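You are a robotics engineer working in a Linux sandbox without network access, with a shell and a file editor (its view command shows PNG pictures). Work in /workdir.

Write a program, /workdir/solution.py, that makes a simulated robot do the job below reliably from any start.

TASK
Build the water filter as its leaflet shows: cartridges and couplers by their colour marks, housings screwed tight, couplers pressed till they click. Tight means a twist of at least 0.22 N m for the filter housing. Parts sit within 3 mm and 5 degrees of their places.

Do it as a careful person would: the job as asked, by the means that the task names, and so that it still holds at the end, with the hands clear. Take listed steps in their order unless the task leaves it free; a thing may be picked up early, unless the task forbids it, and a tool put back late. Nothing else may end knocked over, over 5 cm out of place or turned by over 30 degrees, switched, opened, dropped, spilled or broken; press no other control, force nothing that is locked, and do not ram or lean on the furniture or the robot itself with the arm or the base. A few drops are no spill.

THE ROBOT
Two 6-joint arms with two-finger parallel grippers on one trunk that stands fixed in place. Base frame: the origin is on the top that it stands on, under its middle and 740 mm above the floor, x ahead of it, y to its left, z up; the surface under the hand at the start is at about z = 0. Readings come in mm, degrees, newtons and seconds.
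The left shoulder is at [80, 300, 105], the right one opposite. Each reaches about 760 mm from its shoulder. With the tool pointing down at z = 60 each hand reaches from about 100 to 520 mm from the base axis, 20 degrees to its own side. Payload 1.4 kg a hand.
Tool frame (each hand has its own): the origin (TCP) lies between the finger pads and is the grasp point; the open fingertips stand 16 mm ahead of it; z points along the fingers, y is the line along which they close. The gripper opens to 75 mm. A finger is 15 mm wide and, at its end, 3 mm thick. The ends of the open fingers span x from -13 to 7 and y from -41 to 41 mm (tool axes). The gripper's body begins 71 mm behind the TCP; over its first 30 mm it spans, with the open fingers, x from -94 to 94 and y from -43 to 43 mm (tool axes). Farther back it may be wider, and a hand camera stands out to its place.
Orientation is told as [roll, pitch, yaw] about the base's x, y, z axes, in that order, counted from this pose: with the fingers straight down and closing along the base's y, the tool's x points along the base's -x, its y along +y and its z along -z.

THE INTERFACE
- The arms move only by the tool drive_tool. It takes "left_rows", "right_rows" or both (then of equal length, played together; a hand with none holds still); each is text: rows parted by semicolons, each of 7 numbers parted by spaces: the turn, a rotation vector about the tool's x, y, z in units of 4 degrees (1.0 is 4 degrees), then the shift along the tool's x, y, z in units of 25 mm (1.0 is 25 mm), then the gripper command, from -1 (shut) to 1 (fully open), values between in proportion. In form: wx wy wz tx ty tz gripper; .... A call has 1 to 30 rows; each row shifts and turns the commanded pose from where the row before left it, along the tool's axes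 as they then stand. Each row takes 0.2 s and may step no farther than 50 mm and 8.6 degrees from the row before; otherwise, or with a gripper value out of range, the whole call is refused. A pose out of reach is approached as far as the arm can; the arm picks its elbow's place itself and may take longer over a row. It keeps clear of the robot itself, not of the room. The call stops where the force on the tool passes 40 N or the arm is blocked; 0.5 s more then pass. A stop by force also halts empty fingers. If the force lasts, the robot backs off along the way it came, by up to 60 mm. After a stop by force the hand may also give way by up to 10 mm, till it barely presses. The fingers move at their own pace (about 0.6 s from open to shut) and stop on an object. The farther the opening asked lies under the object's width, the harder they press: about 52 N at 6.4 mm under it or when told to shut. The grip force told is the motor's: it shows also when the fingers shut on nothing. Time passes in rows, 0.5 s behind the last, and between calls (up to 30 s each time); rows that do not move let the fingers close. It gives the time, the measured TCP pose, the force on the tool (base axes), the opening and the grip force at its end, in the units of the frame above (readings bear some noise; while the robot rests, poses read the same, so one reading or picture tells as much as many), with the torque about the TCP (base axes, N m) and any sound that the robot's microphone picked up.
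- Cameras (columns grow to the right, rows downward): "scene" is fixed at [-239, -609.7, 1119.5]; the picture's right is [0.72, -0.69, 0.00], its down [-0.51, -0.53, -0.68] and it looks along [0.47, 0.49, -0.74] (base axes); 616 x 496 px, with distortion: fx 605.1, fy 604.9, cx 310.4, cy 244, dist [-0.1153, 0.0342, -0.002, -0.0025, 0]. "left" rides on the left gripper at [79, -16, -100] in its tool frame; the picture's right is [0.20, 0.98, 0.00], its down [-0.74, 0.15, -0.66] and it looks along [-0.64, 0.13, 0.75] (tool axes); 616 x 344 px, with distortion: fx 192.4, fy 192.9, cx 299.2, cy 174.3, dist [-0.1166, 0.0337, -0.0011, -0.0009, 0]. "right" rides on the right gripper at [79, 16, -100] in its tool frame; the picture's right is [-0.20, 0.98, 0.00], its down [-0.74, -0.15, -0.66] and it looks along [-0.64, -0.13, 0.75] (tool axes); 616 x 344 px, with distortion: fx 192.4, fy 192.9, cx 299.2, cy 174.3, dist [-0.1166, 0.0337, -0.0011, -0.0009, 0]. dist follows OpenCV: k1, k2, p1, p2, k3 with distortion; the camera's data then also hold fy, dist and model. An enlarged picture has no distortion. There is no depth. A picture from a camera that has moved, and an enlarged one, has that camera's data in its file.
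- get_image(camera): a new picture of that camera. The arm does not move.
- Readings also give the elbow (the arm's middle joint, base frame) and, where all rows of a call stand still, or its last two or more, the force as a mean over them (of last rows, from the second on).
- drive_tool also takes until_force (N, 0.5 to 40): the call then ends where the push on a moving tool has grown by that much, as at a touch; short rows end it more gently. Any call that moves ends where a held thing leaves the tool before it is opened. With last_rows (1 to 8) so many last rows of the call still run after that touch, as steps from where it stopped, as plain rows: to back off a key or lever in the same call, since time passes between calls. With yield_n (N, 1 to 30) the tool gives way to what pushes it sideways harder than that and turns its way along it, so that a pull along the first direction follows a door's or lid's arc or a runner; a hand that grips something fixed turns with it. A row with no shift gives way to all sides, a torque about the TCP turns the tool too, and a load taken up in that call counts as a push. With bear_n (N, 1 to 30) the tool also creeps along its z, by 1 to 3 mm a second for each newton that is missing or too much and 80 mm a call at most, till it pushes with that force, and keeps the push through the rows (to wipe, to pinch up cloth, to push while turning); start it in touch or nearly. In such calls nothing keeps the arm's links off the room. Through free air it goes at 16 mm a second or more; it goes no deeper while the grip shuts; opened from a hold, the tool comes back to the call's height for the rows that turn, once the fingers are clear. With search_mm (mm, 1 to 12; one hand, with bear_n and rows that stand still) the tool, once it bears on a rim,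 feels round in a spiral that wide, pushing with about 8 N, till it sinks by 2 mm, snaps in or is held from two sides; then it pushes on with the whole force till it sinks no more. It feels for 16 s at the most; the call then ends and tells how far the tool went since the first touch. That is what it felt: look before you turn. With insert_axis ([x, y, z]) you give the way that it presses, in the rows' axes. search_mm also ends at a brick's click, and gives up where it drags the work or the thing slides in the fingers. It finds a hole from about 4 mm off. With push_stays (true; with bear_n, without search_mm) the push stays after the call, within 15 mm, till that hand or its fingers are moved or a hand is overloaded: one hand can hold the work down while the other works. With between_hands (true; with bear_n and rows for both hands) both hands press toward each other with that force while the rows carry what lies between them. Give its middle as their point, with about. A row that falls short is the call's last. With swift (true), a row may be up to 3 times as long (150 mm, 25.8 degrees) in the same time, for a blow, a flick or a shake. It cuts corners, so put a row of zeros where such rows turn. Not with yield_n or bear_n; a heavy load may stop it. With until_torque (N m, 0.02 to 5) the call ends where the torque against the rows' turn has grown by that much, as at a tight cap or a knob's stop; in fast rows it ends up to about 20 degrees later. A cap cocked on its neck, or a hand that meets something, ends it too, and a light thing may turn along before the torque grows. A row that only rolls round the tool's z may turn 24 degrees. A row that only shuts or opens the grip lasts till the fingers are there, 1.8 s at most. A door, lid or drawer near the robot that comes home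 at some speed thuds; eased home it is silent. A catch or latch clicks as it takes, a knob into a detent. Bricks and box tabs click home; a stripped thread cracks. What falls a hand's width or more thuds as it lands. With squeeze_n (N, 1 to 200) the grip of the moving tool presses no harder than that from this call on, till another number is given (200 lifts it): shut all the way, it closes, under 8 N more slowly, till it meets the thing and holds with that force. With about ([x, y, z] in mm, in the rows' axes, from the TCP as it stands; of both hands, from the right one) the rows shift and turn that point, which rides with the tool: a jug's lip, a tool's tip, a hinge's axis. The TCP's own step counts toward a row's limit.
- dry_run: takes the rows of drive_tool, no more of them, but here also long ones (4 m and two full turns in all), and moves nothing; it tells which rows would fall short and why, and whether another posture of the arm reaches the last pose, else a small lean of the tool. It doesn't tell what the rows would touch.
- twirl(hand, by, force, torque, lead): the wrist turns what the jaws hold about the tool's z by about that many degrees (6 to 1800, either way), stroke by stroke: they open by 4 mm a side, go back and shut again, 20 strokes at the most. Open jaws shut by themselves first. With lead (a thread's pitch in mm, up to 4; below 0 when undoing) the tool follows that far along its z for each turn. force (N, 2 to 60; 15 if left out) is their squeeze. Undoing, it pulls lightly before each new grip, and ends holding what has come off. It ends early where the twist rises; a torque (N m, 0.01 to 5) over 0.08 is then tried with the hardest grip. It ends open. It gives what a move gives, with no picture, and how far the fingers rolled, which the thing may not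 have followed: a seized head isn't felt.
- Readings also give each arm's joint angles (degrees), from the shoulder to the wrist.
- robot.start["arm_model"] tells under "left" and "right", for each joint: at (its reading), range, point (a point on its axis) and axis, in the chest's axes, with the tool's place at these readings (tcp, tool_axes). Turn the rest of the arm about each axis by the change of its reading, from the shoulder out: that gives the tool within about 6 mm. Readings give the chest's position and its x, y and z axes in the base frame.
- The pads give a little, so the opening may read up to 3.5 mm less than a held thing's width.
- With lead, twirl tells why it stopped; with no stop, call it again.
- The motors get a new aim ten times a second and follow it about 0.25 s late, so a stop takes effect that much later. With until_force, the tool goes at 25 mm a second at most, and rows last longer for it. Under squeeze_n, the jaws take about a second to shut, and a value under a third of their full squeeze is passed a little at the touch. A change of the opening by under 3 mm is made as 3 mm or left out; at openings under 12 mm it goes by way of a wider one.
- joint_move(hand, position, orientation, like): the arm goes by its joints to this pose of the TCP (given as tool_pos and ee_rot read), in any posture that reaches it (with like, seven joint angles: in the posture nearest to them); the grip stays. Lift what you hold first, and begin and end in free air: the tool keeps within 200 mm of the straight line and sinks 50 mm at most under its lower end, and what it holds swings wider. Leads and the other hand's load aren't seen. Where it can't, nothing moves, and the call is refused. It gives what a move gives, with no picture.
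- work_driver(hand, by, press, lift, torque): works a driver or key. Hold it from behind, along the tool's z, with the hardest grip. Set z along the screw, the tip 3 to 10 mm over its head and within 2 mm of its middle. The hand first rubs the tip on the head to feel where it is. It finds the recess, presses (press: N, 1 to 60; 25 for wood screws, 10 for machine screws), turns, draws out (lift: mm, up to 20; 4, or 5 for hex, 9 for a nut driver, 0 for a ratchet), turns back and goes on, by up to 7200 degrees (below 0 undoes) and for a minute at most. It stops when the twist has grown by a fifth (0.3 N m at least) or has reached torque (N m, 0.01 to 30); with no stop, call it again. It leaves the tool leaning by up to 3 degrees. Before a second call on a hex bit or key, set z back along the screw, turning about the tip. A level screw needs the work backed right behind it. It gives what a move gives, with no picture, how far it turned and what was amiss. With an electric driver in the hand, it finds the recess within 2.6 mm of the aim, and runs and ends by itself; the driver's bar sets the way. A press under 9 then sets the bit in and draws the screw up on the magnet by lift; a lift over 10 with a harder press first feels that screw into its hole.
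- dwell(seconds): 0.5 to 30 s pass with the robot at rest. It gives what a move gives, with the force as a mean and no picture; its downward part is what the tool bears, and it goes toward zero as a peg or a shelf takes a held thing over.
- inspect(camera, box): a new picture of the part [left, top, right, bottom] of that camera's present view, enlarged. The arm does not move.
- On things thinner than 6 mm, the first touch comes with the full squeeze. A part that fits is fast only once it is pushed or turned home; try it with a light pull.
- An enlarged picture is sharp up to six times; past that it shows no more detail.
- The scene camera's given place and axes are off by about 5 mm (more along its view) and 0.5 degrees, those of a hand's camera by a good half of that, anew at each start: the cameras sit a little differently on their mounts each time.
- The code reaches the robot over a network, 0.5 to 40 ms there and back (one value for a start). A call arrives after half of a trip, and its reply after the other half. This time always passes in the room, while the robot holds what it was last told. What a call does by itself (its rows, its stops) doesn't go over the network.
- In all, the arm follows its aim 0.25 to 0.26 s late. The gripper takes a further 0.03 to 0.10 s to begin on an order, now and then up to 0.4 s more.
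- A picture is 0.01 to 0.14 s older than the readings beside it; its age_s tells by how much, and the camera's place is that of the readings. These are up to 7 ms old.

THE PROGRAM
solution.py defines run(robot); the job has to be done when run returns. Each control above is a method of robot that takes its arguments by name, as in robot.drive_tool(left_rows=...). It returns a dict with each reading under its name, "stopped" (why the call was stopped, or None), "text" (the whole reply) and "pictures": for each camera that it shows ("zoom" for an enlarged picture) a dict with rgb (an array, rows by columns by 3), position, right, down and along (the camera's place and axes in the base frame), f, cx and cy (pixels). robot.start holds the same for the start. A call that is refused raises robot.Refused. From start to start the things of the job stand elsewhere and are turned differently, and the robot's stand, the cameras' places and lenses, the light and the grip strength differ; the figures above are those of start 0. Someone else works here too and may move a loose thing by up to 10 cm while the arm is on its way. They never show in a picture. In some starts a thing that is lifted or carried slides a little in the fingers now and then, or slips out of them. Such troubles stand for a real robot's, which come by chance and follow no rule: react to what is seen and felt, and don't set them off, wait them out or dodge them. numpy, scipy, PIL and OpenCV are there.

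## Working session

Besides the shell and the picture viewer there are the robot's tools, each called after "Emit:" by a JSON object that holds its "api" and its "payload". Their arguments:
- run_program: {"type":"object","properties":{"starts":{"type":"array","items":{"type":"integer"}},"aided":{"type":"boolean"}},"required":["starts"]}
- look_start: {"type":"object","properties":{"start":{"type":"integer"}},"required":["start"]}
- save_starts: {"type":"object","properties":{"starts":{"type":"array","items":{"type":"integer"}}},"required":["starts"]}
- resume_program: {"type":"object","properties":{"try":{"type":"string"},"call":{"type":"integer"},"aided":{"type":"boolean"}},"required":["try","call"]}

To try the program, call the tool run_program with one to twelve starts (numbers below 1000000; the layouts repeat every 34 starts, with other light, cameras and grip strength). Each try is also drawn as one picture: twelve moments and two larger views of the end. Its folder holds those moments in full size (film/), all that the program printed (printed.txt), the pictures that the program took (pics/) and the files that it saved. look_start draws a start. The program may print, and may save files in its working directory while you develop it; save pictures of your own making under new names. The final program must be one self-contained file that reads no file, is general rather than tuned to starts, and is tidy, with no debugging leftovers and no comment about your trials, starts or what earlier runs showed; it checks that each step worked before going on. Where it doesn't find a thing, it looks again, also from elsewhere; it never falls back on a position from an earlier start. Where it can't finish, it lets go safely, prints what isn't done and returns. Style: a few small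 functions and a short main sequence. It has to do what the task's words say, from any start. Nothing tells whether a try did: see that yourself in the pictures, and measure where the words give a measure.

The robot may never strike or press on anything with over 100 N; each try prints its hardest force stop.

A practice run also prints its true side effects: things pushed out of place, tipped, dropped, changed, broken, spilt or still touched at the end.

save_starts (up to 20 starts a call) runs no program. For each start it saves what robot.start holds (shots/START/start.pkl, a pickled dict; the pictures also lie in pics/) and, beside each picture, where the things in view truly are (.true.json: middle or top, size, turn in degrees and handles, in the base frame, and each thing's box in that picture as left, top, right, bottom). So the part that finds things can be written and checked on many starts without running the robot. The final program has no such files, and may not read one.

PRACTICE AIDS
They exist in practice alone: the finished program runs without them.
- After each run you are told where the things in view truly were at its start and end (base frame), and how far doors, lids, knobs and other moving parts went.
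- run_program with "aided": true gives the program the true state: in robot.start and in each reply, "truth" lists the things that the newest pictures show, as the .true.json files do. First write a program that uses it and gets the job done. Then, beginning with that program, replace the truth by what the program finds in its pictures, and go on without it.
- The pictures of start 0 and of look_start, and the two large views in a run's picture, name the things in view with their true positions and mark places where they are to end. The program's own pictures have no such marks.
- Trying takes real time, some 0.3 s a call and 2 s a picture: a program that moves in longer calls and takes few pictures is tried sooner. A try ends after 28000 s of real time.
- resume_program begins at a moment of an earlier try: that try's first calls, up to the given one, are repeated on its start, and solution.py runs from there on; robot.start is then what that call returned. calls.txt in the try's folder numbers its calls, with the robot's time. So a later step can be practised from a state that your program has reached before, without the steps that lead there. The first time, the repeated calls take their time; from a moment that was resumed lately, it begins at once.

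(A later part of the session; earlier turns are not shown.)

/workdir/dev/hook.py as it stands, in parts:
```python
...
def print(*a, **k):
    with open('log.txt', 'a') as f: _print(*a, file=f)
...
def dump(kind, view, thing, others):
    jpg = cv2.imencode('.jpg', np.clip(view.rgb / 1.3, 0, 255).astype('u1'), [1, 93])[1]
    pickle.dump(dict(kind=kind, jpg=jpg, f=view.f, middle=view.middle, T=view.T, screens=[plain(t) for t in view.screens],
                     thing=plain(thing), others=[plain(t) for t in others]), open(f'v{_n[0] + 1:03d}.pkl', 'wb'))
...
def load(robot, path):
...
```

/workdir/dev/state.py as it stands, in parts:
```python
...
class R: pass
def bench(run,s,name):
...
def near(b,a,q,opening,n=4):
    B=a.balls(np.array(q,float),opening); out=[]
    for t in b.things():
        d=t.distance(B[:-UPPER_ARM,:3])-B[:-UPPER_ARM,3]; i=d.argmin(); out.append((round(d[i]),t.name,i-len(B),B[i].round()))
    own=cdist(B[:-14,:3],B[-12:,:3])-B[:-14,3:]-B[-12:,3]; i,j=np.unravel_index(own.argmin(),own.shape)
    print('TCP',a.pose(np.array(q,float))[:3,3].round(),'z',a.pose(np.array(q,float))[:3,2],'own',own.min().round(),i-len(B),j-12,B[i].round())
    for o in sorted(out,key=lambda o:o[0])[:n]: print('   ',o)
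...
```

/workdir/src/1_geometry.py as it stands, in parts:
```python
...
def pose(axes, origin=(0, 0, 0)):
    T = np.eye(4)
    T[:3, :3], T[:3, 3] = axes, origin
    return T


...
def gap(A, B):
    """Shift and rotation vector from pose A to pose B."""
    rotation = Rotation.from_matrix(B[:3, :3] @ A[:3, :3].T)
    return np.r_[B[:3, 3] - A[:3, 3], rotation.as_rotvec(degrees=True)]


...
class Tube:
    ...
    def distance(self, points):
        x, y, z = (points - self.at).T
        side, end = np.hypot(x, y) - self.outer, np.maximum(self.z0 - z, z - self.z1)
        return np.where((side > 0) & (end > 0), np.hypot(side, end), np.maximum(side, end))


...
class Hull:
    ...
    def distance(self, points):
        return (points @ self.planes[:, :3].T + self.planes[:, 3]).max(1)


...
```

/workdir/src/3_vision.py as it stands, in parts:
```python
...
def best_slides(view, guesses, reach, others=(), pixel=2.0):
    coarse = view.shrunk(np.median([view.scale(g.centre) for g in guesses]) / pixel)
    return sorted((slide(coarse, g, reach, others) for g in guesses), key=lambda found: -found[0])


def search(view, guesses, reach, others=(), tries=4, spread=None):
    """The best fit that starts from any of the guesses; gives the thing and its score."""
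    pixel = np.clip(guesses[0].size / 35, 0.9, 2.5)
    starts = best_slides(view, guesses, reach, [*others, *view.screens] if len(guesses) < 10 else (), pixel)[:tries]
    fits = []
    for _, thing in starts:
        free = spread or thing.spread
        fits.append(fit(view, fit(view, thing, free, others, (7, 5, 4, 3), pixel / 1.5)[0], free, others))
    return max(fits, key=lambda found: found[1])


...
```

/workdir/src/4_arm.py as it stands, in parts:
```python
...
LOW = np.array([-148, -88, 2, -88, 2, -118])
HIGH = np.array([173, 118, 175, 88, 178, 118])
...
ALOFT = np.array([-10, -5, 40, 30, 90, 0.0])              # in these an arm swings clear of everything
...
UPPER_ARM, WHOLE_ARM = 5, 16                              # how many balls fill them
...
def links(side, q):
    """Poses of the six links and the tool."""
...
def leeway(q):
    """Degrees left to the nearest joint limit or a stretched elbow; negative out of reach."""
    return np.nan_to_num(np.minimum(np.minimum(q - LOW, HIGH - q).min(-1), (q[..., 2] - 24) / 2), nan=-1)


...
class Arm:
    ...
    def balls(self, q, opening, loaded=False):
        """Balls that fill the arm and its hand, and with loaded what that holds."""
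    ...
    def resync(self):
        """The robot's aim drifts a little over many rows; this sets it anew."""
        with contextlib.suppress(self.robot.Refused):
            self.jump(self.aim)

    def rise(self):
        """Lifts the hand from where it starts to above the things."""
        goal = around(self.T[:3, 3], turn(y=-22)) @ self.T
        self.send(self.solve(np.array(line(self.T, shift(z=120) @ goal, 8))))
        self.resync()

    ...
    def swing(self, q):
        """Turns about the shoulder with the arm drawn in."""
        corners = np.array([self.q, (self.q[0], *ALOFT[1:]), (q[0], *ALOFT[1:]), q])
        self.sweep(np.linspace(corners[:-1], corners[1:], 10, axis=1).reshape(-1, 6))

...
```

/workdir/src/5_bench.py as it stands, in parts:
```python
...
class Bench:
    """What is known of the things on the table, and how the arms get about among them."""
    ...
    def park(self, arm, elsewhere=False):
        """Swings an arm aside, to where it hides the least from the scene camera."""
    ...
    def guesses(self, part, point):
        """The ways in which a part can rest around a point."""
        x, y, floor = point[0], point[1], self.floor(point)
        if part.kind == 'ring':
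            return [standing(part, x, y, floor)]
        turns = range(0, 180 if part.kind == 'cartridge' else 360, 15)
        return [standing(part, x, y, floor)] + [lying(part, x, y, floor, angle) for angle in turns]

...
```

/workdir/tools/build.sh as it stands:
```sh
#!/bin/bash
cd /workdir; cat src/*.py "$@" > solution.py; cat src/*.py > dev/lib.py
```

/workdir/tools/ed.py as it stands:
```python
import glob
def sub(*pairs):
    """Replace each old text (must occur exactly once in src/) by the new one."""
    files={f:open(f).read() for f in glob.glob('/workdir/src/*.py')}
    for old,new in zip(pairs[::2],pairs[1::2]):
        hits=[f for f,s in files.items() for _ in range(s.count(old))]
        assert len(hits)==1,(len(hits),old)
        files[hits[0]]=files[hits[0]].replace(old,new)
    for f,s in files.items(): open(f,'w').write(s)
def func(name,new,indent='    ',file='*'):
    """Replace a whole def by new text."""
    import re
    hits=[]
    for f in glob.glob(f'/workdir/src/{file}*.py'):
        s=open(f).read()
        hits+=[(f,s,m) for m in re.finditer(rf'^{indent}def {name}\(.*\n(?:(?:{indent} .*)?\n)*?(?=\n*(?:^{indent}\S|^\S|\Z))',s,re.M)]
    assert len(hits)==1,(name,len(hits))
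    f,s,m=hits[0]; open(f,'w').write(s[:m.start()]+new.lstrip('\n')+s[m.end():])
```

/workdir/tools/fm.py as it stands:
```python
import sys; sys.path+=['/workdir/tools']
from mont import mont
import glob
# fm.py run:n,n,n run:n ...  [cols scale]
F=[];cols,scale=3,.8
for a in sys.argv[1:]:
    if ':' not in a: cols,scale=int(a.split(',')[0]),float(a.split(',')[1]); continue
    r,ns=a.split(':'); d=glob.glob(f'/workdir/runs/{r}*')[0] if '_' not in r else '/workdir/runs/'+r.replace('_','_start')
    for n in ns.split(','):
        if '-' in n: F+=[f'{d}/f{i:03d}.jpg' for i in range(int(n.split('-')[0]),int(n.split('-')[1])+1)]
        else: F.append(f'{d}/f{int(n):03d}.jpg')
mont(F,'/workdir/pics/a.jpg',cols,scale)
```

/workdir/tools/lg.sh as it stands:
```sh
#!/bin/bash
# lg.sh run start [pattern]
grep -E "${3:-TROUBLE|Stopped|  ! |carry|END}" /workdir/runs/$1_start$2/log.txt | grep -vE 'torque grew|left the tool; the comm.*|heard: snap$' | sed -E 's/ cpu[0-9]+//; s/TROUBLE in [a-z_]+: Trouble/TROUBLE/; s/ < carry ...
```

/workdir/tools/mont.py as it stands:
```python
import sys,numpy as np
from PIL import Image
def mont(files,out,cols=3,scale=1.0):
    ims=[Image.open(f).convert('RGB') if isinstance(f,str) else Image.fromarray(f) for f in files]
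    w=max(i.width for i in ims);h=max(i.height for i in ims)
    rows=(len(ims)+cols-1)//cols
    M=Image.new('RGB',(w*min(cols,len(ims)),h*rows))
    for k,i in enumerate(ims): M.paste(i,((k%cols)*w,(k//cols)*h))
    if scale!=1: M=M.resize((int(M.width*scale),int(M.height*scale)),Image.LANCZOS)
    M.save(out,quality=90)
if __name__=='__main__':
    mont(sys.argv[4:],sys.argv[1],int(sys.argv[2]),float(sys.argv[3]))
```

```bash
cd /workdir && python3 - <<'E'
import sys; sys.path+=['tools']
from ed import *
sub("""    starts = best_slides(view, guesses, reach, [*others, *view.screens] if len(guesses) < 10 else (), pixel)[:tries]
    fits = []
    for _, thing in starts:
""","""    starts = best_slides(view, guesses, reach, [*others, *view.screens] if len(guesses) < 10 else (), pixel)[:tries]
    fits = []
    for thing in [thing for _, thing in starts] + guesses[:len(guesses) < 10]:
""")
E
python3 tools/fm.py 049_14:128,130,199,201,203,210,234,256 049_24:188,199 049_4:207,215 4,.78; tools/lg.sh 049 14; sed -n '/f195 /,/f212 /p' runs/049_start14/log.txt | cut -c1-150
```

```text
[278s] carry black ring at [281 91 22.] up=True left h14 tilt 0.0 cost 7.6 seat
[379s] carry black ring at [282 -79 22.] up=True right h14 tilt 0.0 cost 7.3 seat
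[466s] carry black ring at [282 6 22.] up=True left h14 tilt 0.0 cost 7.4 seat
[562s] carry black cartridge at [493 398 56.] up=True left h60 tilt 30.0 cost 1.2 seat
[677s] carry white cartridge at [422 286 56.] up=True left h60 tilt 30.0 cost 1.4 seat
[789s] carry orange cartridge at [328 300 56.] up=True left h84 tilt 20.0 cost 1.0 seat
[977s] carry white housing at [477 -200 38.] up=False right h95 tilt -70.0 cost 6.1 seat
[1216s] carry white housing at [390 -354 38.] up=False right h91 tilt 100.0 cost 5.2 -> table [350 -399 38.] up=False
[1264s] carry white housing at [370 -336 37.] up=False right h95 tilt -70.0 cost 2.0 seat
[1491s] carry white housing at [490 -283 38.] up=False right h91 tilt 110.0 cost 7.5 -> table [320 -245 38.] up=False
[1501s] TROUBLE the white housing is no longer in its place < approach < pick
[1513s] carry white housing at [426 -253 38.] up=False right h92 tilt 91.86361290165627 cost 8.9 -> table [320 -245 38.] up=False
[1570s] carry white housing at [279 -195 37.] up=False left h124 tilt -60.33905861379478 cost 5.4 seat
[1821s] carry blue coupler at [189 -104 12.] up=False right h49 tilt 60.0 cost 4.8 seat
[1947s] carry red coupler at [313 158 22.] up=False left h47 tilt 70.0 cost 4.3 seat
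[2086s] END [[0.3, 10.2, 0.0], [13.3, 0.0, 0.0], [0.0, 0.0, 10.7]]
  f195 white housing n1 s0.22 at [193.3 426.5  28.7] moved [-0.3  0.2 -0. ] lean 91.4
  f196 white housing n25 s0.22 at [193.3 426.5  28.7] moved [ -0.3   0.2 -35.2] lean 91.4
  f197 white housing n1 s0.32 at [ 581.7 -257.4   30. ] moved [-1.5  1.4  2.2] lean 91.5
  f198 white housing n25 s0.34 at [ 581.2 -256.8   31. ] moved [ -2.    2.  -32.9] lean 91.3
  f199 white housing n1 s0.29 at [725.8 645.7  27.9] moved [-4.5 -2.4 -1.9] lean 83.6
  f200 white housing n25 s0.29 at [733.1 651.9  26.3] moved [  2.8   3.8 -37.6] lean 83.6
  f201 white housing n1 s0.27 at [199.6 617.4  28.6] moved [-0.3 -3.2  0.2] lean 90.0
  f202 white housing n25 s0.27 at [199.3 620.4  28.6] moved [ -0.7  -0.2 -35.3] lean 90.0
  f203 white housing n1 s0.28 at [199.2 619.8  29.4] moved [-15.3  -2.9   1.5] lean 90.0
  f204 white housing n25 s0.30 at [199.4 618.   28.5] moved [-15.1  -4.7 -35.4] lean 90.0
  f205 white housing n1 s0.28 at [413.1 -38.5  71.6] moved [-0.3  2.2  1.4] lean 86.8
  f206 white housing n25 s0.12 at [429.  -77.5  71.1] moved [ 15.7 -36.8 -33.3] lean 88.2
  f207 white housing n1 s0.31 at [ 512.6 -272.1   26.9] moved [-7.2 -4.   4.3] lean 93.1
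  f208 white housing n25 s0.31 at [ 505.3 -272.7   29.1] moved [-14.6  -4.6 -43.8] lean 86.7
  f209 white housing n1 s0.71 at [ 490.  -284.5   37.6] moved [-0.4  1.   0.8] lean 89.6
  f210 white housing n1 s0.19 at [155.8 245.7  29.1] moved [-13.3   3.5   3.4] lean 88.1
  f211 white housing n25 s0.19 at [155.7 266.9  29.5] moved [-13.4  24.8 -34.4] lean 88.6
[977s cpu160] carry white housing at [ 477. -200.   38.] up=False right h95 tilt -70.0 cost 6.1 seat
  f212 white housing n1 s0.59 at [ 477.7 -203.1   36.5] moved [ 0.3 -3.2 -1.7] lean 89.4
```

View /workdir/pics/a.jpg

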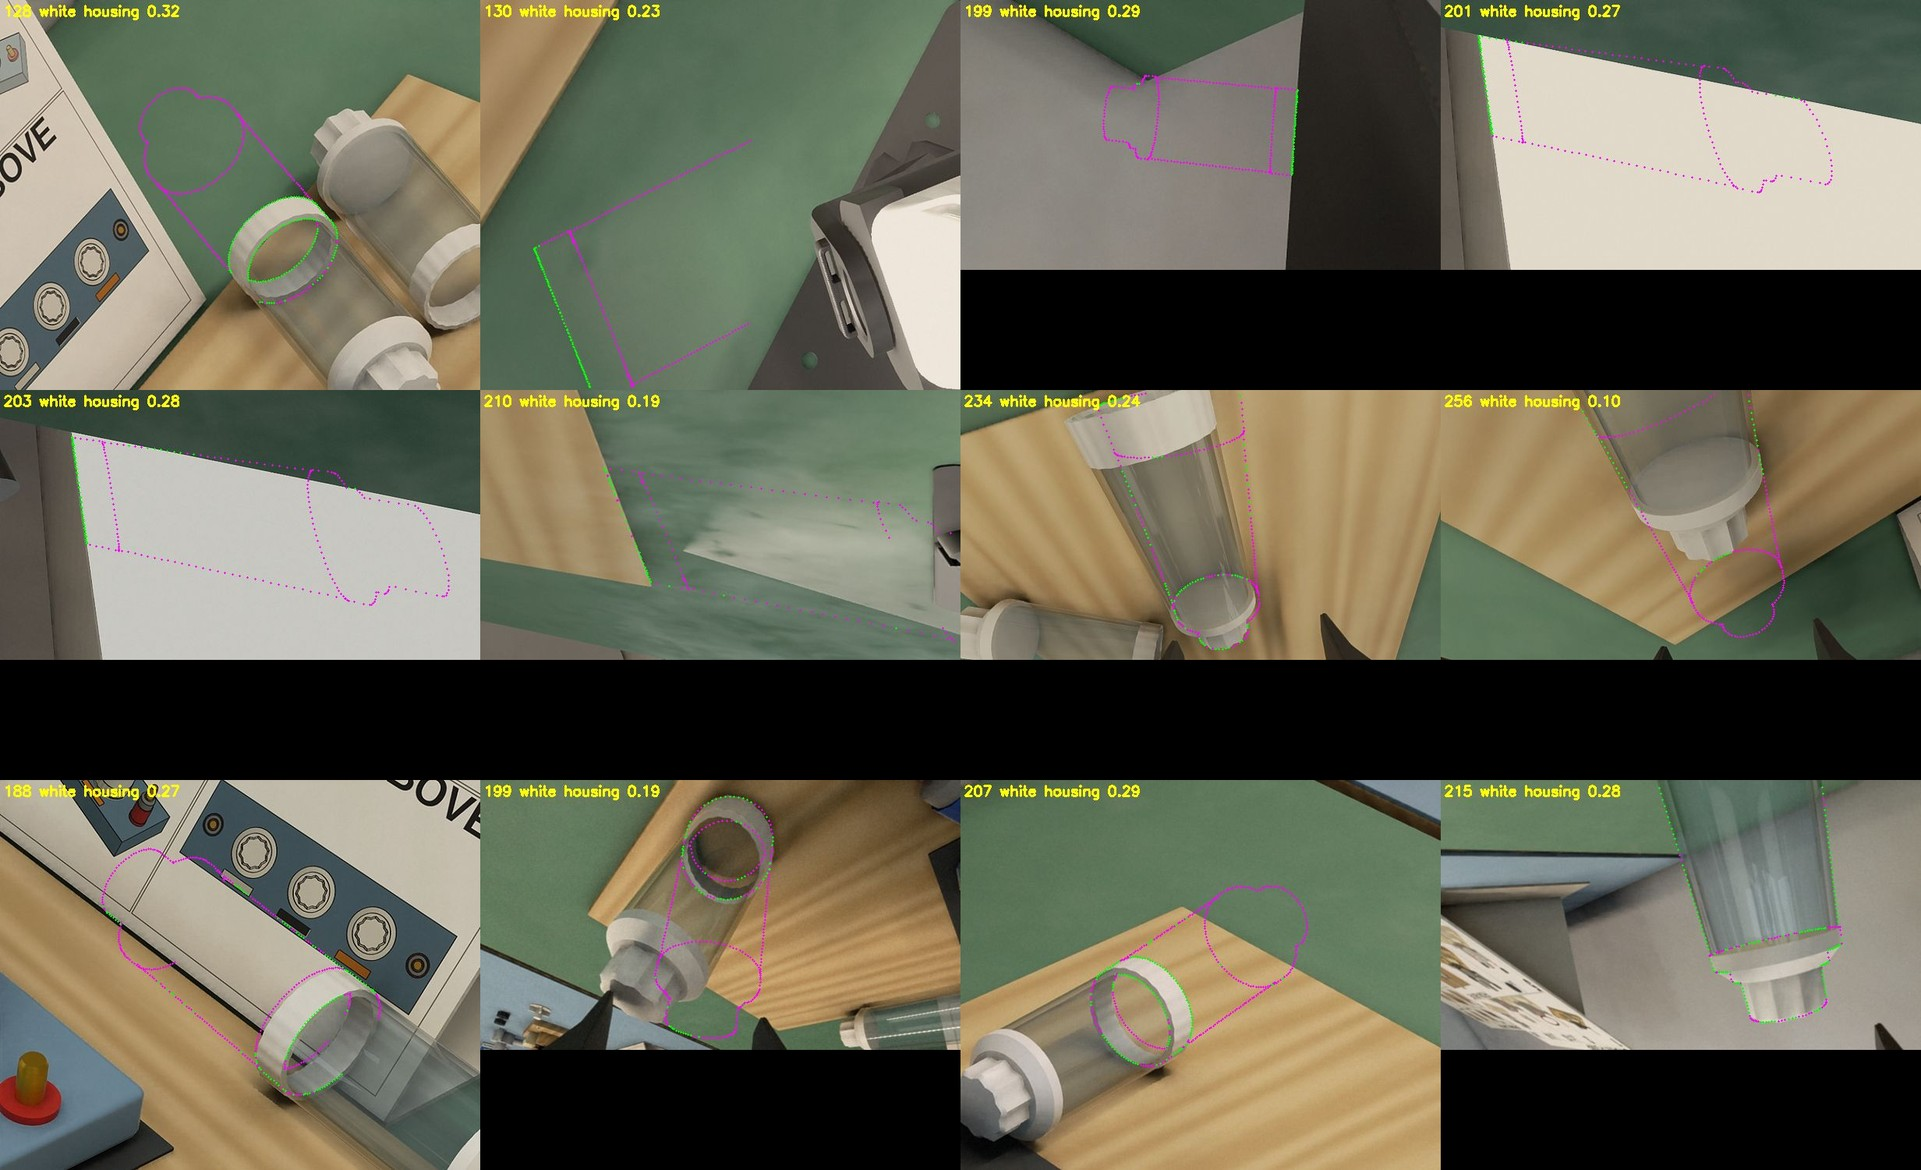

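```bash
cd /workdir && W=260 tools/lg.sh 049 18 | tail -28; W=260 tools/lg.sh 049 25 | grep -A3 -B1 -E "short|hand"; W=260 tools/lg.sh 049 9 | grep -A2 -B1 -E "short|hand"
```

```text
[352s] carry black ring at [243 101 22.] up=True left h16 tilt 0.0 cost 7.2 seat
[409s] carry black ring at [241 17 22.] up=True left h16 tilt 0.0 cost 7.2 seat
[500s] carry black cartridge at [469 467 56.] up=True left h84 tilt 20.0 cost 0.6 seat
[565s] carry white cartridge at [334 336 56.] up=True left h85 tilt 10.0 cost 0.5 seat
[608s] carry orange cartridge at [237 331 56.] up=True left h84 tilt 20.0 cost 0.7 seat
[661s] carry white housing at [284 -144 73.] up=True left h68 tilt 30.0 cost 1.2 seat
[736s] TROUBLE the white housing is no longer in its place < approach < screw < screw
[772s] TROUBLE the white housing is no longer in its place < approach < screw < screw
[809s] TROUBLE the white housing is no longer in its place < approach < screw < screw
[986s] carry white housing at [455 -148 73.] up=True left h68 tilt 40.0 cost 2.5 seat
[1226s] carry white housing at [279 -273 38.] up=False right h68 tilt -70.0 cost 2.3 seat
[1468s] carry blue coupler at [217 -99 21.] up=False left h47 tilt 70.0 cost 4.1 seat
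[1598s] carry red coupler at [151 263 12.] up=False left h46 tilt -90.0 cost 13.3 -> table [241 430 21.] up=False
[1651s] carry red coupler at [219 424 21.] up=False left h51 tilt 50.0 cost 1.8 seat
 ! left 1663.9 aim-q [7.45 5.5 6.83 -16.53 -2.43 7.64] F [-3.0, -0.7, 3.1] left hand out of reach, approached as far as the arm can: row 1 (row 1: the arm would meet the robot's body; short by 5.0 mm and 0.0 degrees)
 ! short left q [-110.35 -25.34 148.45 65.94 53.4 59.7 ] aim-q [7.45 5.5 6.83 -16.53 -2.43 7.64] goal [-102.79 -20.07 155.23 49.86 51.03 67.16] 8
[1665s] TROUBLE the left arm was stopped: it fell short < check < settle < settle < approach < pick
[1690s] carry red coupler at [219 424 21.] up=False left h50 tilt 56.77120642804614 cost 3.3 seat
 ! left 1714.7 aim-q [3.56 2.98 4.06 -8.47 -1.01 3.99] F [-3.8, -0.5, 2.9] left hand out of reach, approached as far as the arm can: row 3 (row 3: the arm would meet the robot's body; short by 5.0 mm and 0.0 degrees)
 ! short left q [-99.92 -27.12 148.71 60 58.17 72.9 ] aim-q [3.56 2.98 4.06 -8.47 -1.01 3.99] goal [-96.12 -24.14 152.78 52.02 57.09 76.69] 7
[1716s] TROUBLE the left arm was stopped: it fell short < check < settle < settle < approach < pick
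[1740s] carry red coupler at [219 424 21.] up=False left h49 tilt 61.18032648724032 cost 5.2 seat
 ! left 1768.4 aim-q [2.37 2.71 5.49 -9.05 -1.83 3.22] F [-0.7, 2.2, 0.5] left hand out of reach, approached as far as the arm can: row 1 (row 1: the arm would meet the robot's body; short by 8.0 mm and 1.0 degrees)
 ! short left q [-93.34 -24.46 149.22 55.44 61.74 80.78] aim-q [2.37 2.71 5.49 -9.05 -1.83 3.22] goal [-91.03 -21.63 154.66 46.52 59.93 83.76] 5
[1769s] TROUBLE the left arm was stopped: it fell short < check < settle < settle < approach < pick
[1794s] carry red coupler at [219 425 21.] up=False left h49 tilt 63.163211528234456 cost 4.7 seat
 ! left 1819.0 aim-q [0.85 1.83 2.33 -3.97 -1.67 0.97] F [-3.1, 0.0, 3.9] left hand out of reach, approached as far as the arm can: row 5 (row 5: the arm would meet the robot's body; short by 4.0 mm and 0.0 degrees)
[1956s] END [[1.1, 9.9, 0.0], [13.5, 0.0, 0.0], [0.0, 0.0, 13.9]]
[302s] carry black ring at [265 246 26.] up=True left h14 tilt 0.0 cost 6.0 seat
[342s] TROUBLE the black ring is not seen in the hand < see_held < see_held < pick
[408s] carry black ring at [264 246 26.] up=True left h13 tilt 2.416970185086919 cost 6.6 seat
[468s] TROUBLE the black ring is not seen in the hand < see_held < see_held < pick
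[533s] carry black ring at [261 246 26.] up=True left h14 tilt -0.7921793444588721 cost 7.7 seat
[621s] carry black ring at [265 160 26.] up=True left h14 tilt 0.0 cost 6.5 seat
[696s] carry black ring at [265 76 25.] up=True left h14 tilt 0.0 cost 6.8 seat
--
[1728s] carry blue coupler at [173 84 12.] up=False left h49 tilt 60.0 cost 5.2 seat
 ! short left q [20.74 -3.76 146.88 45.31 54.9 111.75] aim-q [1.43 2.45 2.5 -5.18 -1.61 -0.02] goal [22.14 -1.24 149.43 40.05 53.22 111.56] 5
[1743s] TROUBLE the left arm was stopped: it fell short < check < settle < settle < approach < pick
[1764s] carry blue coupler at [173 84 12.] up=False left h51 tilt -57.56418205443366 cost 6.6 seat
[1870s] carry red coupler at [167 331 12.] up=False left h51 tilt 50.0 cost 2.8 seat
[2024s] END [[0.4, 12.0, 0.0], [13.6, 0.0, 0.0], [0.0, 0.0, 15.9]]
[1382s] carry white housing at [275 -398 29.] up=False right h95 tilt -70.0 cost 1.5 seat
[1408s] TROUBLE the white housing is not seen in the hand < see_held < see_held < pick
 ! short right q [16.35 7.69 110.56 43.06 94.92 14.52] aim-q [0.42 5.8 3.85 -8.93 -1.08 -0.73] goal [16.87 14.31 114.43 33.99 93.67 13.86] 12
[1452s] carry white housing at [396 -206 38.] up=False right h68 tilt -71.74687770304692 cost 3.9 seat
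[1708s] carry blue coupler at [210 -117 21.] up=False left h44 tilt 90.0 cost 7.1 -> table [249 381 21.] up=False
```

```bash
cd /workdir && grep -h "robot's body\|itself\|other arm\|own" runs/04[3-9]_start*/log.txt | grep -o "row [0-9]*: [^;)]*" | sed 's/row [0-9]*: //' | sort | uniq -c; grep -A1 "robot's body" runs/04[3-9]_start*/log.txt | grep "short" | grep " q " | cut -c1-200; cd dev; python3 - <<'E'
from state import *
b=bench('049',18,'s15'); a=b.arms[0]
for q in ([-110.35,-25.34,148.45,65.94,53.4,59.7],[-99.92,-27.12,148.71,60,58.17,72.9],[-93.34,-24.46,149.22,55.44,61.74,80.78]):
    q=np.array(q); near(b,a,q,29,2)
    L_=links(1,q); print([l[:3,3].round().tolist() for l in L_])
    B=a.balls(q,29); d=np.hypot(B[:,0]-60,B[:,1]-300)-B[:,3]; i=np.argsort(d[:-UPPER_ARM])[:4]; print([(k-len(B),B[k].round().tolist(),d[k].round()) for k in i])
E
```

```text
     10 the arm would meet the robot's body
runs/049_start18/log.txt-   ! short left q [-110.35  -25.34  148.45   65.94   53.4    59.7 ] aim-q [  7.45   5.5    6.83 -16.53  -2.43   7.64] goal [-102.79  -20.07  155.23   49.86   51.03   67.16] 8
runs/049_start18/log.txt-   ! short left q [-99.92 -27.12 148.71  60.    58.17  72.9 ] aim-q [ 3.56  2.98  4.06 -8.47 -1.01  3.99] goal [-96.12 -24.14 152.78  52.02  57.09  76.69] 7
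runs/049_start18/log.txt-   ! short left q [-93.34 -24.46 149.22  55.44  61.74  80.78] aim-q [ 2.37  2.71  5.49 -9.05 -1.83  3.22] goal [-91.03 -21.63 154.66  46.52  59.93  83.76] 5
TCP [179. 423.  81.] z [ 0.64 -0.01 -0.77] own -61.0 -16 -6 [ 11. 436. 257.  46.]
    (7, 'stand', np.int64(-33), array([ 64., 394.,  95.,  17.]))
    (42, 'red coupler', np.int64(-68), array([186., 438.,  68.,   2.]))
[[60.0, 300.0, 105.0], [53.0, 319.0, 105.0], [92.0, 213.0, 344.0], [10.0, 436.0, 260.0], [14.0, 425.0, 187.0], [14.0, 425.0, 187.0], [149.0, 433.0, 81.0]]
[(np.int64(-10), [63.0, 291.0, 360.0, 40.0], np.float64(-31.0)), (np.int64(-9), [52.0, 323.0, 338.0, 40.0], np.float64(-16.0)), (np.int64(-11), [74.0, 260.0, 382.0, 40.0], np.float64(2.0)), (np.int64(-8), [41.0, 354.0, 316.0, 40.0], np.float64(17.0))]
TCP [187. 428.  66.] z [ 0.54 -0.04 -0.84] own -61.0 -16 -6 [ 37. 437. 260.  46.]
    (15, 'stand', np.int64(-33), array([ 74., 401.,  94.,  17.]))
    (27, 'red coupler', np.int64(-68), array([193., 443.,  52.,   2.]))
[[60.0, 300.0, 105.0], [57.0, 320.0, 105.0], [77.0, 201.0, 340.0], [36.0, 438.0, 263.0], [36.0, 436.0, 189.0], [36.0, 436.0, 189.0], [161.0, 441.0, 70.0]]
[(np.int64(-9), [57.0, 317.0, 337.0, 40.0], np.float64(-23.0)), (np.int64(-10), [63.0, 283.0, 359.0, 40.0], np.float64(-23.0)), (np.int64(-8), [52.0, 350.0, 316.0, 40.0], np.float64(11.0)), (np.int64(-11), [68.0, 250.0, 380.0, 40.0], np.float64(11.0))]
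TCP [193. 431.  50.] z [ 0.48 -0.09 -0.87] own -61.0 -16 -6 [ 53. 445. 252.  46.]
    (13, 'red coupler', np.int64(-68), array([197., 445.,  35.,   2.]))
    (21, 'stand', np.int64(-33), array([ 82., 406.,  88.,  17.]))
[[60.0, 300.0, 105.0], [59.0, 320.0, 105.0], [65.0, 211.0, 345.0], [51.0, 446.0, 255.0], [51.0, 446.0, 181.0], [51.0, 446.0, 181.0], [169.0, 445.0, 55.0]]
[(np.int64(-10), [60.0, 295.0, 359.0, 40.0], np.float64(-35.0)), (np.int64(-9), [59.0, 327.0, 336.0, 40.0], np.float64(-13.0)), (np.int64(-11), [62.0, 262.0, 383.0, 40.0], np.float64(-2.0)), (np.int64(-8), [57.0, 360.0, 313.0, 40.0], np.float64(20.0))]
```

```bash
cd /workdir && cat > dev/r1.py <<'E'

def run(robot):
    b = Bench(robot)
    for a in b.arms: a.rise()
    for a in b.arms: b.park(a)
    out = []
    rng = np.random.default_rng(1)
    for a, count in zip(b.arms, (700, 200)):
        a.swing(ALOFT); a.parked = False; a.resync()
        q = rng.uniform(LOW + 4, HIGH - 4, (400000, 6))
        T = a.pose(q)
        q = q[(T[:, 2, 3] > 10) & (T[:, 2, 3] < 130) & (T[:, 2, 2] < 0.1) & (abs(T[:, 2, 1]) < .55) & (T[:, 0, 3] > 90) & (leeway(q) > 3)]
        B = a.balls(q, 30)
        q = q[(B[:, :-UPPER_ARM, 2] - B[:, :-UPPER_ARM, 3]).min(1) > 3]
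        B = a.balls(q, 30)[:, :-UPPER_ARM]
        d = (b.stand.distance(B[..., :3].reshape(-1, 3)).reshape(B.shape[:2]) - B[..., 3]).min(1)
        q = q[(d > -25) & (d < 45)][:count]
        print(len(q))
        for g in q:
            mid = np.r_[g[0], ALOFT[1:4], g[4:]]
            t = np.r_[np.linspace(0, .8, 9)[1:], np.linspace(.8, 1, 14)[1:]]
            path = np.vstack([np.linspace(a.aim, mid, 10), mid + np.outer(t, g - mid)])
            poses = links(a.side, path)[-1]
            steps = [gap(np.eye(4), s) for s in inv(poses[:-1]) @ poses[1:]]
            rows = ';'.join(' '.join(f'{v:.4f}' for v in (*s[3:] / 4, *s[:3] / 25, -0.2)) for s in steps)
            try: text = robot.dry_run(**{f'{a.name}_rows': rows})['text']
            except robot.Refused as e: text = 'REFUSED ' + str(e)
            out.append((a.side, path[1:], text))
        b.park(a)
    pickle.dump(out, open('dry.pkl', 'wb'))
E
tools/build.sh dev/hook.py dev/r1.py
```

```text
(no output)
```

Emit:
{"api": "run_program", "payload": {"starts": [0]}}

```text
start 0: the program ran to its end; ended at 101 s after 932 calls; force stops 0; side effects: none; picture: runs/050_start0/film.png
truly, at the start (base frame, mm): filter base middle [404.0, 110.0, 38.0], turned -90.0 degrees; seal ring middle [274.0, 195.0, 23.0], turned -90.0 degrees; sediment cartridge middle [443.0, 359.0, 57.0], turned -32.0 degrees; seal ring middle [274.0, 110.0, 23.0], turned -90.0 degrees; carbon cartridge middle [521.0, 465.0, 57.0], turned 94.0 degrees; seal ring middle [274.0, 25.0, 23.0], turned -90.0 degrees; resin cartridge middle [248.0, 354.0, 57.0], turned 28.0 degrees; filter housing middle [555.0, -185.0, 35.0], turned 71.0 degrees; filter housing middle [406.0, -246.0, 38.0], turned 65.0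 degrees; filter housing middle [319.0, -135.0, 74.0], turned -90.0 degrees; inlet coupler middle [246.0, -72.0, 22.0], turned 65.0 degrees; outlet coupler middle [241.0, 289.0, 22.0], turned 88.0 degrees; water filter board middle [379.0, 110.0, 12.0], turned -90.0 degrees; water filter leaflet middle [649.0, 110.0, 133.0], turned -90.0 degrees; new impeller middle [239.0, -670.0, 13.0], turned -90.0 degrees
truly, at the end (base frame, mm): filter base middle [404.0, 110.0, 38.0], turned -90.0 degrees; seal ring middle [274.0, 195.0, 23.0], turned -90.0 degrees; sediment cartridge middle [443.0, 359.0, 57.0], turned -32.0 degrees; seal ring middle [274.0, 110.0, 23.0], turned -90.0 degrees; carbon cartridge middle [521.0, 465.0, 57.0], turned 94.0 degrees; seal ring middle [274.0, 25.0, 23.0], turned -90.0 degrees; resin cartridge middle [248.0, 354.0, 57.0], turned 28.0 degrees; filter housing middle [555.0, -185.0, 35.0], turned 71.0 degrees; filter housing middle [406.0, -246.0, 38.0], turned 65.0 degrees; filter housing middle [319.0, -135.0, 74.0], turned -90.0 degrees; inlet coupler middle [246.0, -72.0, 22.0], turned 65.0 degrees; outlet coupler middle [241.0, 289.0, 22.0], turned 88.0 degrees
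```

```bash
cd /workdir/dev && cat ../runs/050_start0/log.txt | head; python3 - <<'E'
from state import *
import collections
D=pickle.load(open('../runs/050_start0/dry.pkl','rb'))
c=collections.Counter(re.sub(r'[\d.-]+','N',t)[:200] for _,_,t in D)
for k,v in c.most_common(8): print(v,k.replace('\n','|'))
print([t for _,_,t in D if 'body' in t][0][:700])
E
```

```text
700
200
654 every row is in reach
47 left hand would fall short: row N (row N: the arm would meet the robot's body; short by N mm and N degrees; no clear posture reaches the last pose from here; it does with the tool turned by [N, N, N] 
30 left hand would fall short: row N, N (row N: the arm would meet the robot's body; short by N mm and N degrees; no clear posture reaches the last pose from here; it does with the tool turned by [N, N, 
26 left hand would fall short: row N, N, N (row N: the arm would meet the robot's body; short by N mm and N degrees; no clear posture reaches the last pose from here; it does with the tool turned by [N, 
17 left hand would fall short: row N, N, N, N (row N: the arm would meet the robot's body; short by N mm and N degrees; no clear posture reaches the last pose from here; it does with the tool turned by [
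12 left hand would fall short: row N, N, N, N, N (row N: the arm would meet the robot's body; short by N mm and N degrees; no clear posture reaches the last pose from here; it does with the tool turned b
11 left hand would fall short: row N, N, N (row N: the arm would meet the robot's body; short by N mm and N degrees; no clear posture reaches the last pose from here)
10 right hand would fall short: row N, N (row N: the arm would meet the robot's body; short by N mm and N degrees; no clear posture reaches the last pose from here; it does with the tool turned by [N, N,
left hand would fall short: row 30 (row 30: the arm would meet the robot's body; short by 6.0 mm and 2.0 degrees; no clear posture reaches the last pose from here; it does with the tool turned by [1.0, 6.0, -13.0] degrees about the base axes)
```

```bash
cd /workdir/dev && cat > k5.py <<'E'
from state import *
D=pickle.load(open('../runs/050_start0/dry.pkl','rb'))
r=R(); r.start=pickle.load(open('/workdir/shots/0/start.pkl','rb')); b=Bench(r)
free,hit=[],[]
for side,path,t in D:
    if t.startswith('every'): free.append((side,path[-1])); continue
    m=re.search(r'short: row (\d+)',t)
    if not m or 'body' not in t: print(t[:150]); continue
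    n=int(m[1])
    if n<12: continue
    hit.append((side,path[n-1])); free.append((side,path[n-2]))
def feats(S):
    out=[]
    for side,q in S:
        a=b.arms[side<0]; B=a.balls(q,30); B=B*(1,side,1,1); out.append(B)
    return np.array(out)
F,H=feats(free),feats(hit); print(F.shape,H.shape)
def foot(B): return np.hypot(B[...,0]-60,B[...,1]-300)-B[...,3]
def trunk(B): return np.hypot(B[...,0],B[...,1])-B[...,3]
def own(B): return (norm(B[:,:-WHOLE_ARM,None,:3]-B[:,None,-UPPER_ARM:-2,:3],axis=-1)-B[:,:-WHOLE_ARM,None,3]-48).min((1,2))
def stand(B): return (b.stand.distance(B[:,:-UPPER_ARM,:3].reshape(-1,3)).reshape(len(B),-1)-B[:,:-UPPER_ARM,3])
if __name__=='__main__':
    print('stand hit',np.percentile(stand(H).min(1),[0,10,25,50,75,90,95,100]).round()); print('stand free',np.percentile(stand(F).min(1),[0,1,5,10,25,50]).round())
    for B,(side,q) in zip(H,hit):
        s=stand(B[None])[0]; i=s.argmin()
        if s[i]>0: print(side,q.round(),'stand',s[i].round(),i-len(B),B[i].round(),'own',own(B[None]).round())
E
python3 k5.py
```

```text
left hand would fall short: row 30 (row 30: the arm would meet the other arm; short by 8.0 mm and 1.0 degrees; no clear posture reaches the last pose 
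left hand would fall short: row 23, 24, 25, 26, 27, 28, 29, 30 (row 23: the arm would meet the other arm; short by 7.0 mm and 1.0 degrees; no clear po
(887, 69, 4) (233, 69, 4)
stand hit [-83. -22. -11.  -1.  11.  24.  31.  53.]
stand free [-81. -70. -18. -12.   0.  14.]
1 [  8.   3. 149.  72.  34.  51.] stand 12.0 -33 [144. 247.  67.  17.] own [36.]
1 [-93. -17. 147.  29.  41. -40.] stand 28.0 -17 [ 50. 421.  54.  23.] own [80.]
1 [ 91. -29. 138.  69.  97. -53.] stand 16.0 -26 [ 80. 200. 156.  17.] own [41.]
1 [-75.  -9. 134.  82.  73.  18.] stand 7.0 -50 [124. 347.  84.   3.] own [21.]
1 [  4.   4. 139.  71.  73.  51.] stand 20.0 -39 [151. 248.  86.  15.] own [36.]
1 [ 31. -34. 159.  13.  66.   1.] stand 4.0 -17 [116. 220.  61.  23.] own [62.]
1 [  9. -56. 137.  82.  76.  76.] stand 5.0 -37 [129. 277. 167.  12.] own [32.]
1 [ 22. -37. 145.  71.  78.  83.] stand 2.0 -30 [142. 264. 141.  17.] own [33.]
1 [-82. -35. 151.  57.  45. -79.] stand 14.0 -26 [108. 389. 107.  17.] own [47.]
1 [ 27.  20. 142.  81. 122. -44.] stand 3.0 -54 [145. 301.  61.  12.] own [16.]
1 [ 78. -30. 150.  74. 162.  98.] stand 8.0 -24 [137. 244. 132.  17.] own [31.]
1 [-40. -26. 133.  73.  59. -34.] stand 5.0 -17 [ 77. 344. 178.  23.] own [-14.]
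1 [-27. -38. 152.  60. 108. 113.] stand 4.0 -33 [109. 376. 119.  17.] own [37.]
1 [-140.  -10.  150.   52.   54.   49.] stand 30.0 -24 [ 18. 410.  95.  17.] own [57.]
1 [-78. -45. 162.   8.  65.  -6.] stand 11.0 -17 [106. 394.  55.  23.] own [68.]
1 [-95. -41. 158.  46.  50. -73.] stand 7.0 -21 [ 51. 413. 176.  44.] own [38.]
1 [106. -46. 158.  42. 119. -95.] stand 12.0 -21 [ 29. 192. 186.  44.] own [44.]
1 [ 69. -44. 134.  71. 107.  12.] stand 12.0 -17 [ 41. 281. 185.  23.] own [-13.]
1 [ -6. -26. 160.  52. 152. -88.] stand 2.0 -21 [175. 311. 142.  44.] own [24.]
1 [-82. -46. 162.  29.  15. -56.] stand 9.0 -21 [ 76. 417. 173.  44.] own [45.]
1 [-112.  -41.  152.   61.   22.  -88.] stand 15.0 -17 [ 22. 401.  58.  23.] own [40.]
1 [-75. -44. 162.  14.  65. -37.] stand 27.0 -15 [ 88. 405. 207.  42.] own [63.]
1 [-16. -49. 149.  63.  82.  78.] stand 3.0 -27 [150. 305. 140.  17.] own [41.]
1 [-23. -46. 137.  61.  93. -21.] stand 2.0 -17 [ 70. 342. 175.  23.] own [-6.]
1 [ 14.  -3. 147.  70. 122. -39.] stand 4.0 -26 [148. 323. 116.  17.] own [20.]
1 [ 32. -44. 135.  66.  96.   3.] stand 8.0 -17 [ 64. 278. 181.  23.] own [-18.]
1 [-72. -10. 144.  64.  72.  73.] stand 32.0 -27 [123. 401. 105.  17.] own [53.]
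1 [ 42. -11. 133.  73.  72. -10.] stand 23.0 -17 [ 91. 259. 196.  23.] own [-21.]
1 [-23. -10. 143.  65. 100. -44.] stand 11.0 -56 [134. 361.  79.  15.] own [28.]
1 [ 17.  -9. 133.  68.  89.  -7.] stand 8.0 -17 [119. 281. 181.  23.] own [-14.]
1 [ 18. -56. 154.  57.  89. -84.] stand 3.0 -23 [161. 267. 163.  36.] own [39.]
1 [ 95. -23. 137.  72.  98. -68.] stand 14.0 -13 [ 42.  77. 220.  35.] own [45.]
1 [-91.   4. 127.  74.  77.   5.] stand 36.0 -17 [ 97. 397. 198.  23.] own [9.]
1 [ 56. -26. 146.  66. 102. -96.] stand 9.0 -35 [100. 213. 115.  17.] own [38.]
1 [-141.  -17.  152.   63.   27.   65.] stand 22.0 -21 [-46. 385. 156.  44.] own [38.]
1 [107. -29. 156.  44. 135. -42.] stand 5.0 -17 [139. 245. 161.  23.] own [27.]
1 [ 34. -12. 139.  77. 116. -19.] stand 6.0 -56 [150. 284. 115.  15.] own [-10.]
1 [111. -35. 134.  67. 116.   9.] stand 4.0 -17 [ 40. 273. 177.  23.] own [-19.]
1 [-25. -43. 134.  72. 104.  11.] stand 14.0 -17 [ 78. 280. 187.  23.] own [-14.]
1 [ 23. -44. 135.  59.  78.  -7.] stand 2.0 -17 [ 88. 277. 175.  23.] own [-10.]
1 [-15. -54. 141.  74.  60.  84.] stand 2.0 -33 [136. 312. 168.  17.] own [36.]
1 [-109.    8.  125.   77.   72.   18.] stand 51.0 -52 [ 76. 422.  56.   2.] own [40.]
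1 [  47.  -39.  143.   65.   91. -113.] stand 9.0 -35 [109. 217. 145.  17.] own [41.]
1 [-105.  -22.  147.   69.   32. -100.] stand 19.0 -17 [  8. 399.  50.  23.] own [45.]
1 [-116.   -5.  136.   72.   74.   70.] stand 46.0 -38 [ 38. 429.  96.  14.] own [58.]
1 [ 83. -50. 135.  61.  96.  -8.] stand 6.0 -17 [ 71. 280. 179.  23.] own [-12.]
1 [-106.  -19.  137.   69.   66.    2.] stand 23.0 -17 [ 89. 347. 196.  23.] own [-8.]
1 [-53. -35. 144.  65.  76. -56.] stand 2.0 -26 [117. 369. 136.  17.] own [30.]
1 [  58.    0.  133.   74.   63. -100.] stand 47.0 -33 [104.  88. 120.  17.] own [68.]
1 [ 25. -26. 156.  45.  60.  47.] stand 19.0 -24 [125. 216.  87.  17.] own [46.]
1 [-132.   -3.  148.   51.   37.   94.] stand 45.0 -33 [ 12. 423.  67.  17.] own [68.]
1 [ 44. -57. 162.  14.  39. -15.] stand 5.0 -17 [105. 213.  69.  23.] own [62.]
1 [-48. -46. 138.  79.  95. 106.] stand 3.0 -37 [105. 372. 152.  12.] own [31.]
1 [-81. -22. 146.  64.  77.  78.] stand 22.0 -27 [103. 400. 116.  17.] own [47.]
1 [-102.   -8.  141.   82.   56.   55.] stand 15.0 -30 [ 64. 402. 125.  17.] own [26.]
1 [-116.   -6.  146.   54.   54.   66.] stand 53.0 -27 [ 45. 439.  92.  17.] own [71.]
1 [-58. -28. 137.  80.  75. 108.] stand 4.0 -33 [103. 374. 164.  17.] own [24.]
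1 [ 61. -41. 134.  71. 121.  -2.] stand 21.0 -17 [ 78. 304. 194.  23.] own [-17.]
1 [-108.  -14.  145.   60.   62.   47.] stand 30.0 -24 [ 69. 417. 115.  17.] own [50.]
1 [106. -44. 153.  62. 129. -87.] stand 1.0 -35 [ 59. 212. 110.  17.] own [36.]
1 [-86.   3. 137.  62.  65.  19.] stand 31.0 -17 [141. 388. 171.  23.] own [34.]
1 [-113.   -1.  142.   76.   39.   32.] stand 29.0 -24 [ 77. 415. 143.  17.] own [35.]
1 [ 71.  -5. 135.  72. 100. -38.] stand 29.0 -69 [133. 231.  44.   2.] own [30.]
1 [ 53.  -1. 147.  62. 113. -40.] stand 5.0 -56 [144. 268.  64.  15.] own [25.]
1 [-23. -36. 155.  61. 145. 104.] stand 5.0 -21 [161. 342. 179.  44.] own [31.]
1 [-93. -51. 161.  23.  18. -41.] stand 22.0 -17 [ 83. 412.  58.  23.] own [58.]
1 [-61. -38. 150.  53. 109.  57.] stand 19.0 -24 [102. 397. 115.  17.] own [54.]
1 [-142.    9.  147.   80.   27.    9.] stand 17.0 -24 [ 34. 401. 128.  17.] own [11.]
1 [-121.   -0.  148.   67.   24.   60.] stand 35.0 -33 [ 52. 422.  76.  17.] own [48.]
1 [ 62.   5. 129.  74.  68. -84.] stand 42.0 -36 [96. 81. 92. 12.] own [72.]
1 [ -13.  -47.  140.   74.   90. -108.] stand 4.0 -35 [136. 291. 170.  17.] own [31.]
1 [ 19.   6. 139.  69.  59.  26.] stand 29.0 -39 [138. 217.  82.  15.] own [42.]
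1 [-110.  -16.  149.   66.   44.   23.] stand 5.0 -24 [ 80. 390. 119.  17.] own [26.]
1 [  5.   1. 159.  48.  23.  39.] stand 16.0 -21 [190. 288.  95.  44.] own [32.]
1 [ -7. -15. 132.  78.  78.  -5.] stand 15.0 -52 [147. 292.  67.   2.] own [-22.]
1 [ 50.  17. 125.  83.  93.  23.] stand 9.0 -52 [118. 243.  57.   2.] own [26.]
1 [ 92. -40. 138.  72.  97. -41.] stand 2.0 -56 [ 76. 214. 140.  15.] own [28.]
1 [ 84. -33. 156.  51. 129. -63.] stand 14.0 -21 [ 73. 177. 172.  44.] own [40.]
1 [   7.  -42.  145.   74.   51. -112.] stand 1.0 -29 [137. 257. 151.  17.] own [35.]
1 [-31. -47. 148.  67.  67.  84.] stand 0.0 -30 [143. 328. 140.  17.] own [37.]
1 [   8.  -31.  137.   83.   89. -106.] stand 1.0 -54 [141. 282. 139.  12.] own [22.]
1 [-139.  -12.  155.   46.   33.   71.] stand 35.0 -21 [-52. 398. 131.  44.] own [48.]
1 [-48. -49. 153.  66.  30. -89.] stand 1.0 -26 [146. 318. 127.  17.] own [32.]
1 [ 97. -23. 148.  62. 151.  77.] stand 10.0 -13 [ 34.  91. 177.  35.] own [51.]
1 [ -4. -13. 149.  61.  65. 113.] stand 5.0 -33 [151. 290.  90.  17.] own [39.]
1 [-25. -16. 133.  77. 119.  25.] stand 5.0 -17 [117. 289. 178.  23.] own [-12.]
1 [  45.  -35.  149.   60.   91. -107.] stand 10.0 -35 [110. 217. 116.  17.] own [43.]
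1 [-120.   -2.  145.   68.   41.   35.] stand 29.0 -24 [ 64. 416. 125.  17.] own [40.]
-1 [-67. -20. 146.  47.  49. -61.] stand 25.0 -17 [ 62. 418.  65.  23.] own [72.]
-1 [ 60. -26. 132.  82.  99. -33.] stand 1.0 -39 [116. 236. 156.  15.] own [18.]
-1 [-81. -16. 146.  59.  68.  49.] stand 22.0 -26 [115. 394. 109.  17.] own [46.]
-1 [-140.  -31.  156.   58.   41.   51.] stand 4.0 -21 [-28. 374. 167.  44.] own [30.]
-1 [-108.  -25.  155.   50.   35.   89.] stand 21.0 -21 [ 18. 428. 157.  44.] own [43.]
-1 [ -31.  -20.  141.   77.   60. -108.] stand 13.0 -39 [151. 336.  95.  15.] own [33.]
-1 [  5.  -0. 152.  74.  23.  46.] stand 14.0 -35 [139. 236.  75.  17.] own [26.]
-1 [ 75. -22. 144.  74. 127. -80.] stand 10.0 -33 [101. 213. 119.  17.] own [34.]
-1 [ 10. -21. 147.  68.  48. -81.] stand 1.0 -17 [144. 343.  72.  23.] own [31.]
-1 [   4.  -39.  146.   70.   66. -108.] stand 1.0 -30 [139. 260. 145.  17.] own [33.]
-1 [-118.    2.  151.   51.   36.   50.] stand 41.0 -26 [ 74. 427.  95.  17.] own [57.]
-1 [ -19.   -6.  138.   79.   81. -113.] stand 12.0 -49 [136. 336.  34.   3.] own [29.]
-1 [ -3. -42. 131.  78.  49. -36.] stand 15.0 -17 [ 69. 312. 188.  23.] own [-18.]
-1 [-36. -15. 137.  74. 118.  79.] stand 25.0 -56 [132. 383. 109.  15.] own [41.]
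-1 [-80. -22. 132.  74.  62. -28.] stand 14.0 -17 [ 51. 344. 187.  23.] own [-14.]
-1 [-39. -33. 142.  79.  54.  66.] stand 2.0 -32 [144. 329. 155.  17.] own [30.]
-1 [-105.  -53.  140.   77.   69.   81.] stand 3.0 -35 [ 33. 368. 170.  17.] own [31.]
-1 [ 83.  34.  92. -16. 132.  20.] stand 17.0 -17 [ 110. -202.   63.   23.] own [278.]
-1 [ 55.  -3. 150.  59. 123. -75.] stand 14.0 -33 [126. 223.  56.  17.] own [51.]
-1 [-33. -60. 141.  69.  78. -71.] stand 1.0 -39 [130. 350. 150.  15.] own [36.]
-1 [80. 49. 48. 75. 89. 49.] stand 24.0 -27 [ 114. -203.  153.   17.] own [236.]
-1 [ 64. -49. 155.  46. 123.  43.] stand 4.0 -17 [ 47. 204.  74.  23.] own [47.]
-1 [-117.  -53.  165.    2.   15.  -11.] stand 14.0 -17 [ 61. 407.  72.  23.] own [67.]
-1 [-49.   5. 129.  75.  97.  33.] stand 26.0 -69 [117. 380.  42.   2.] own [45.]
```

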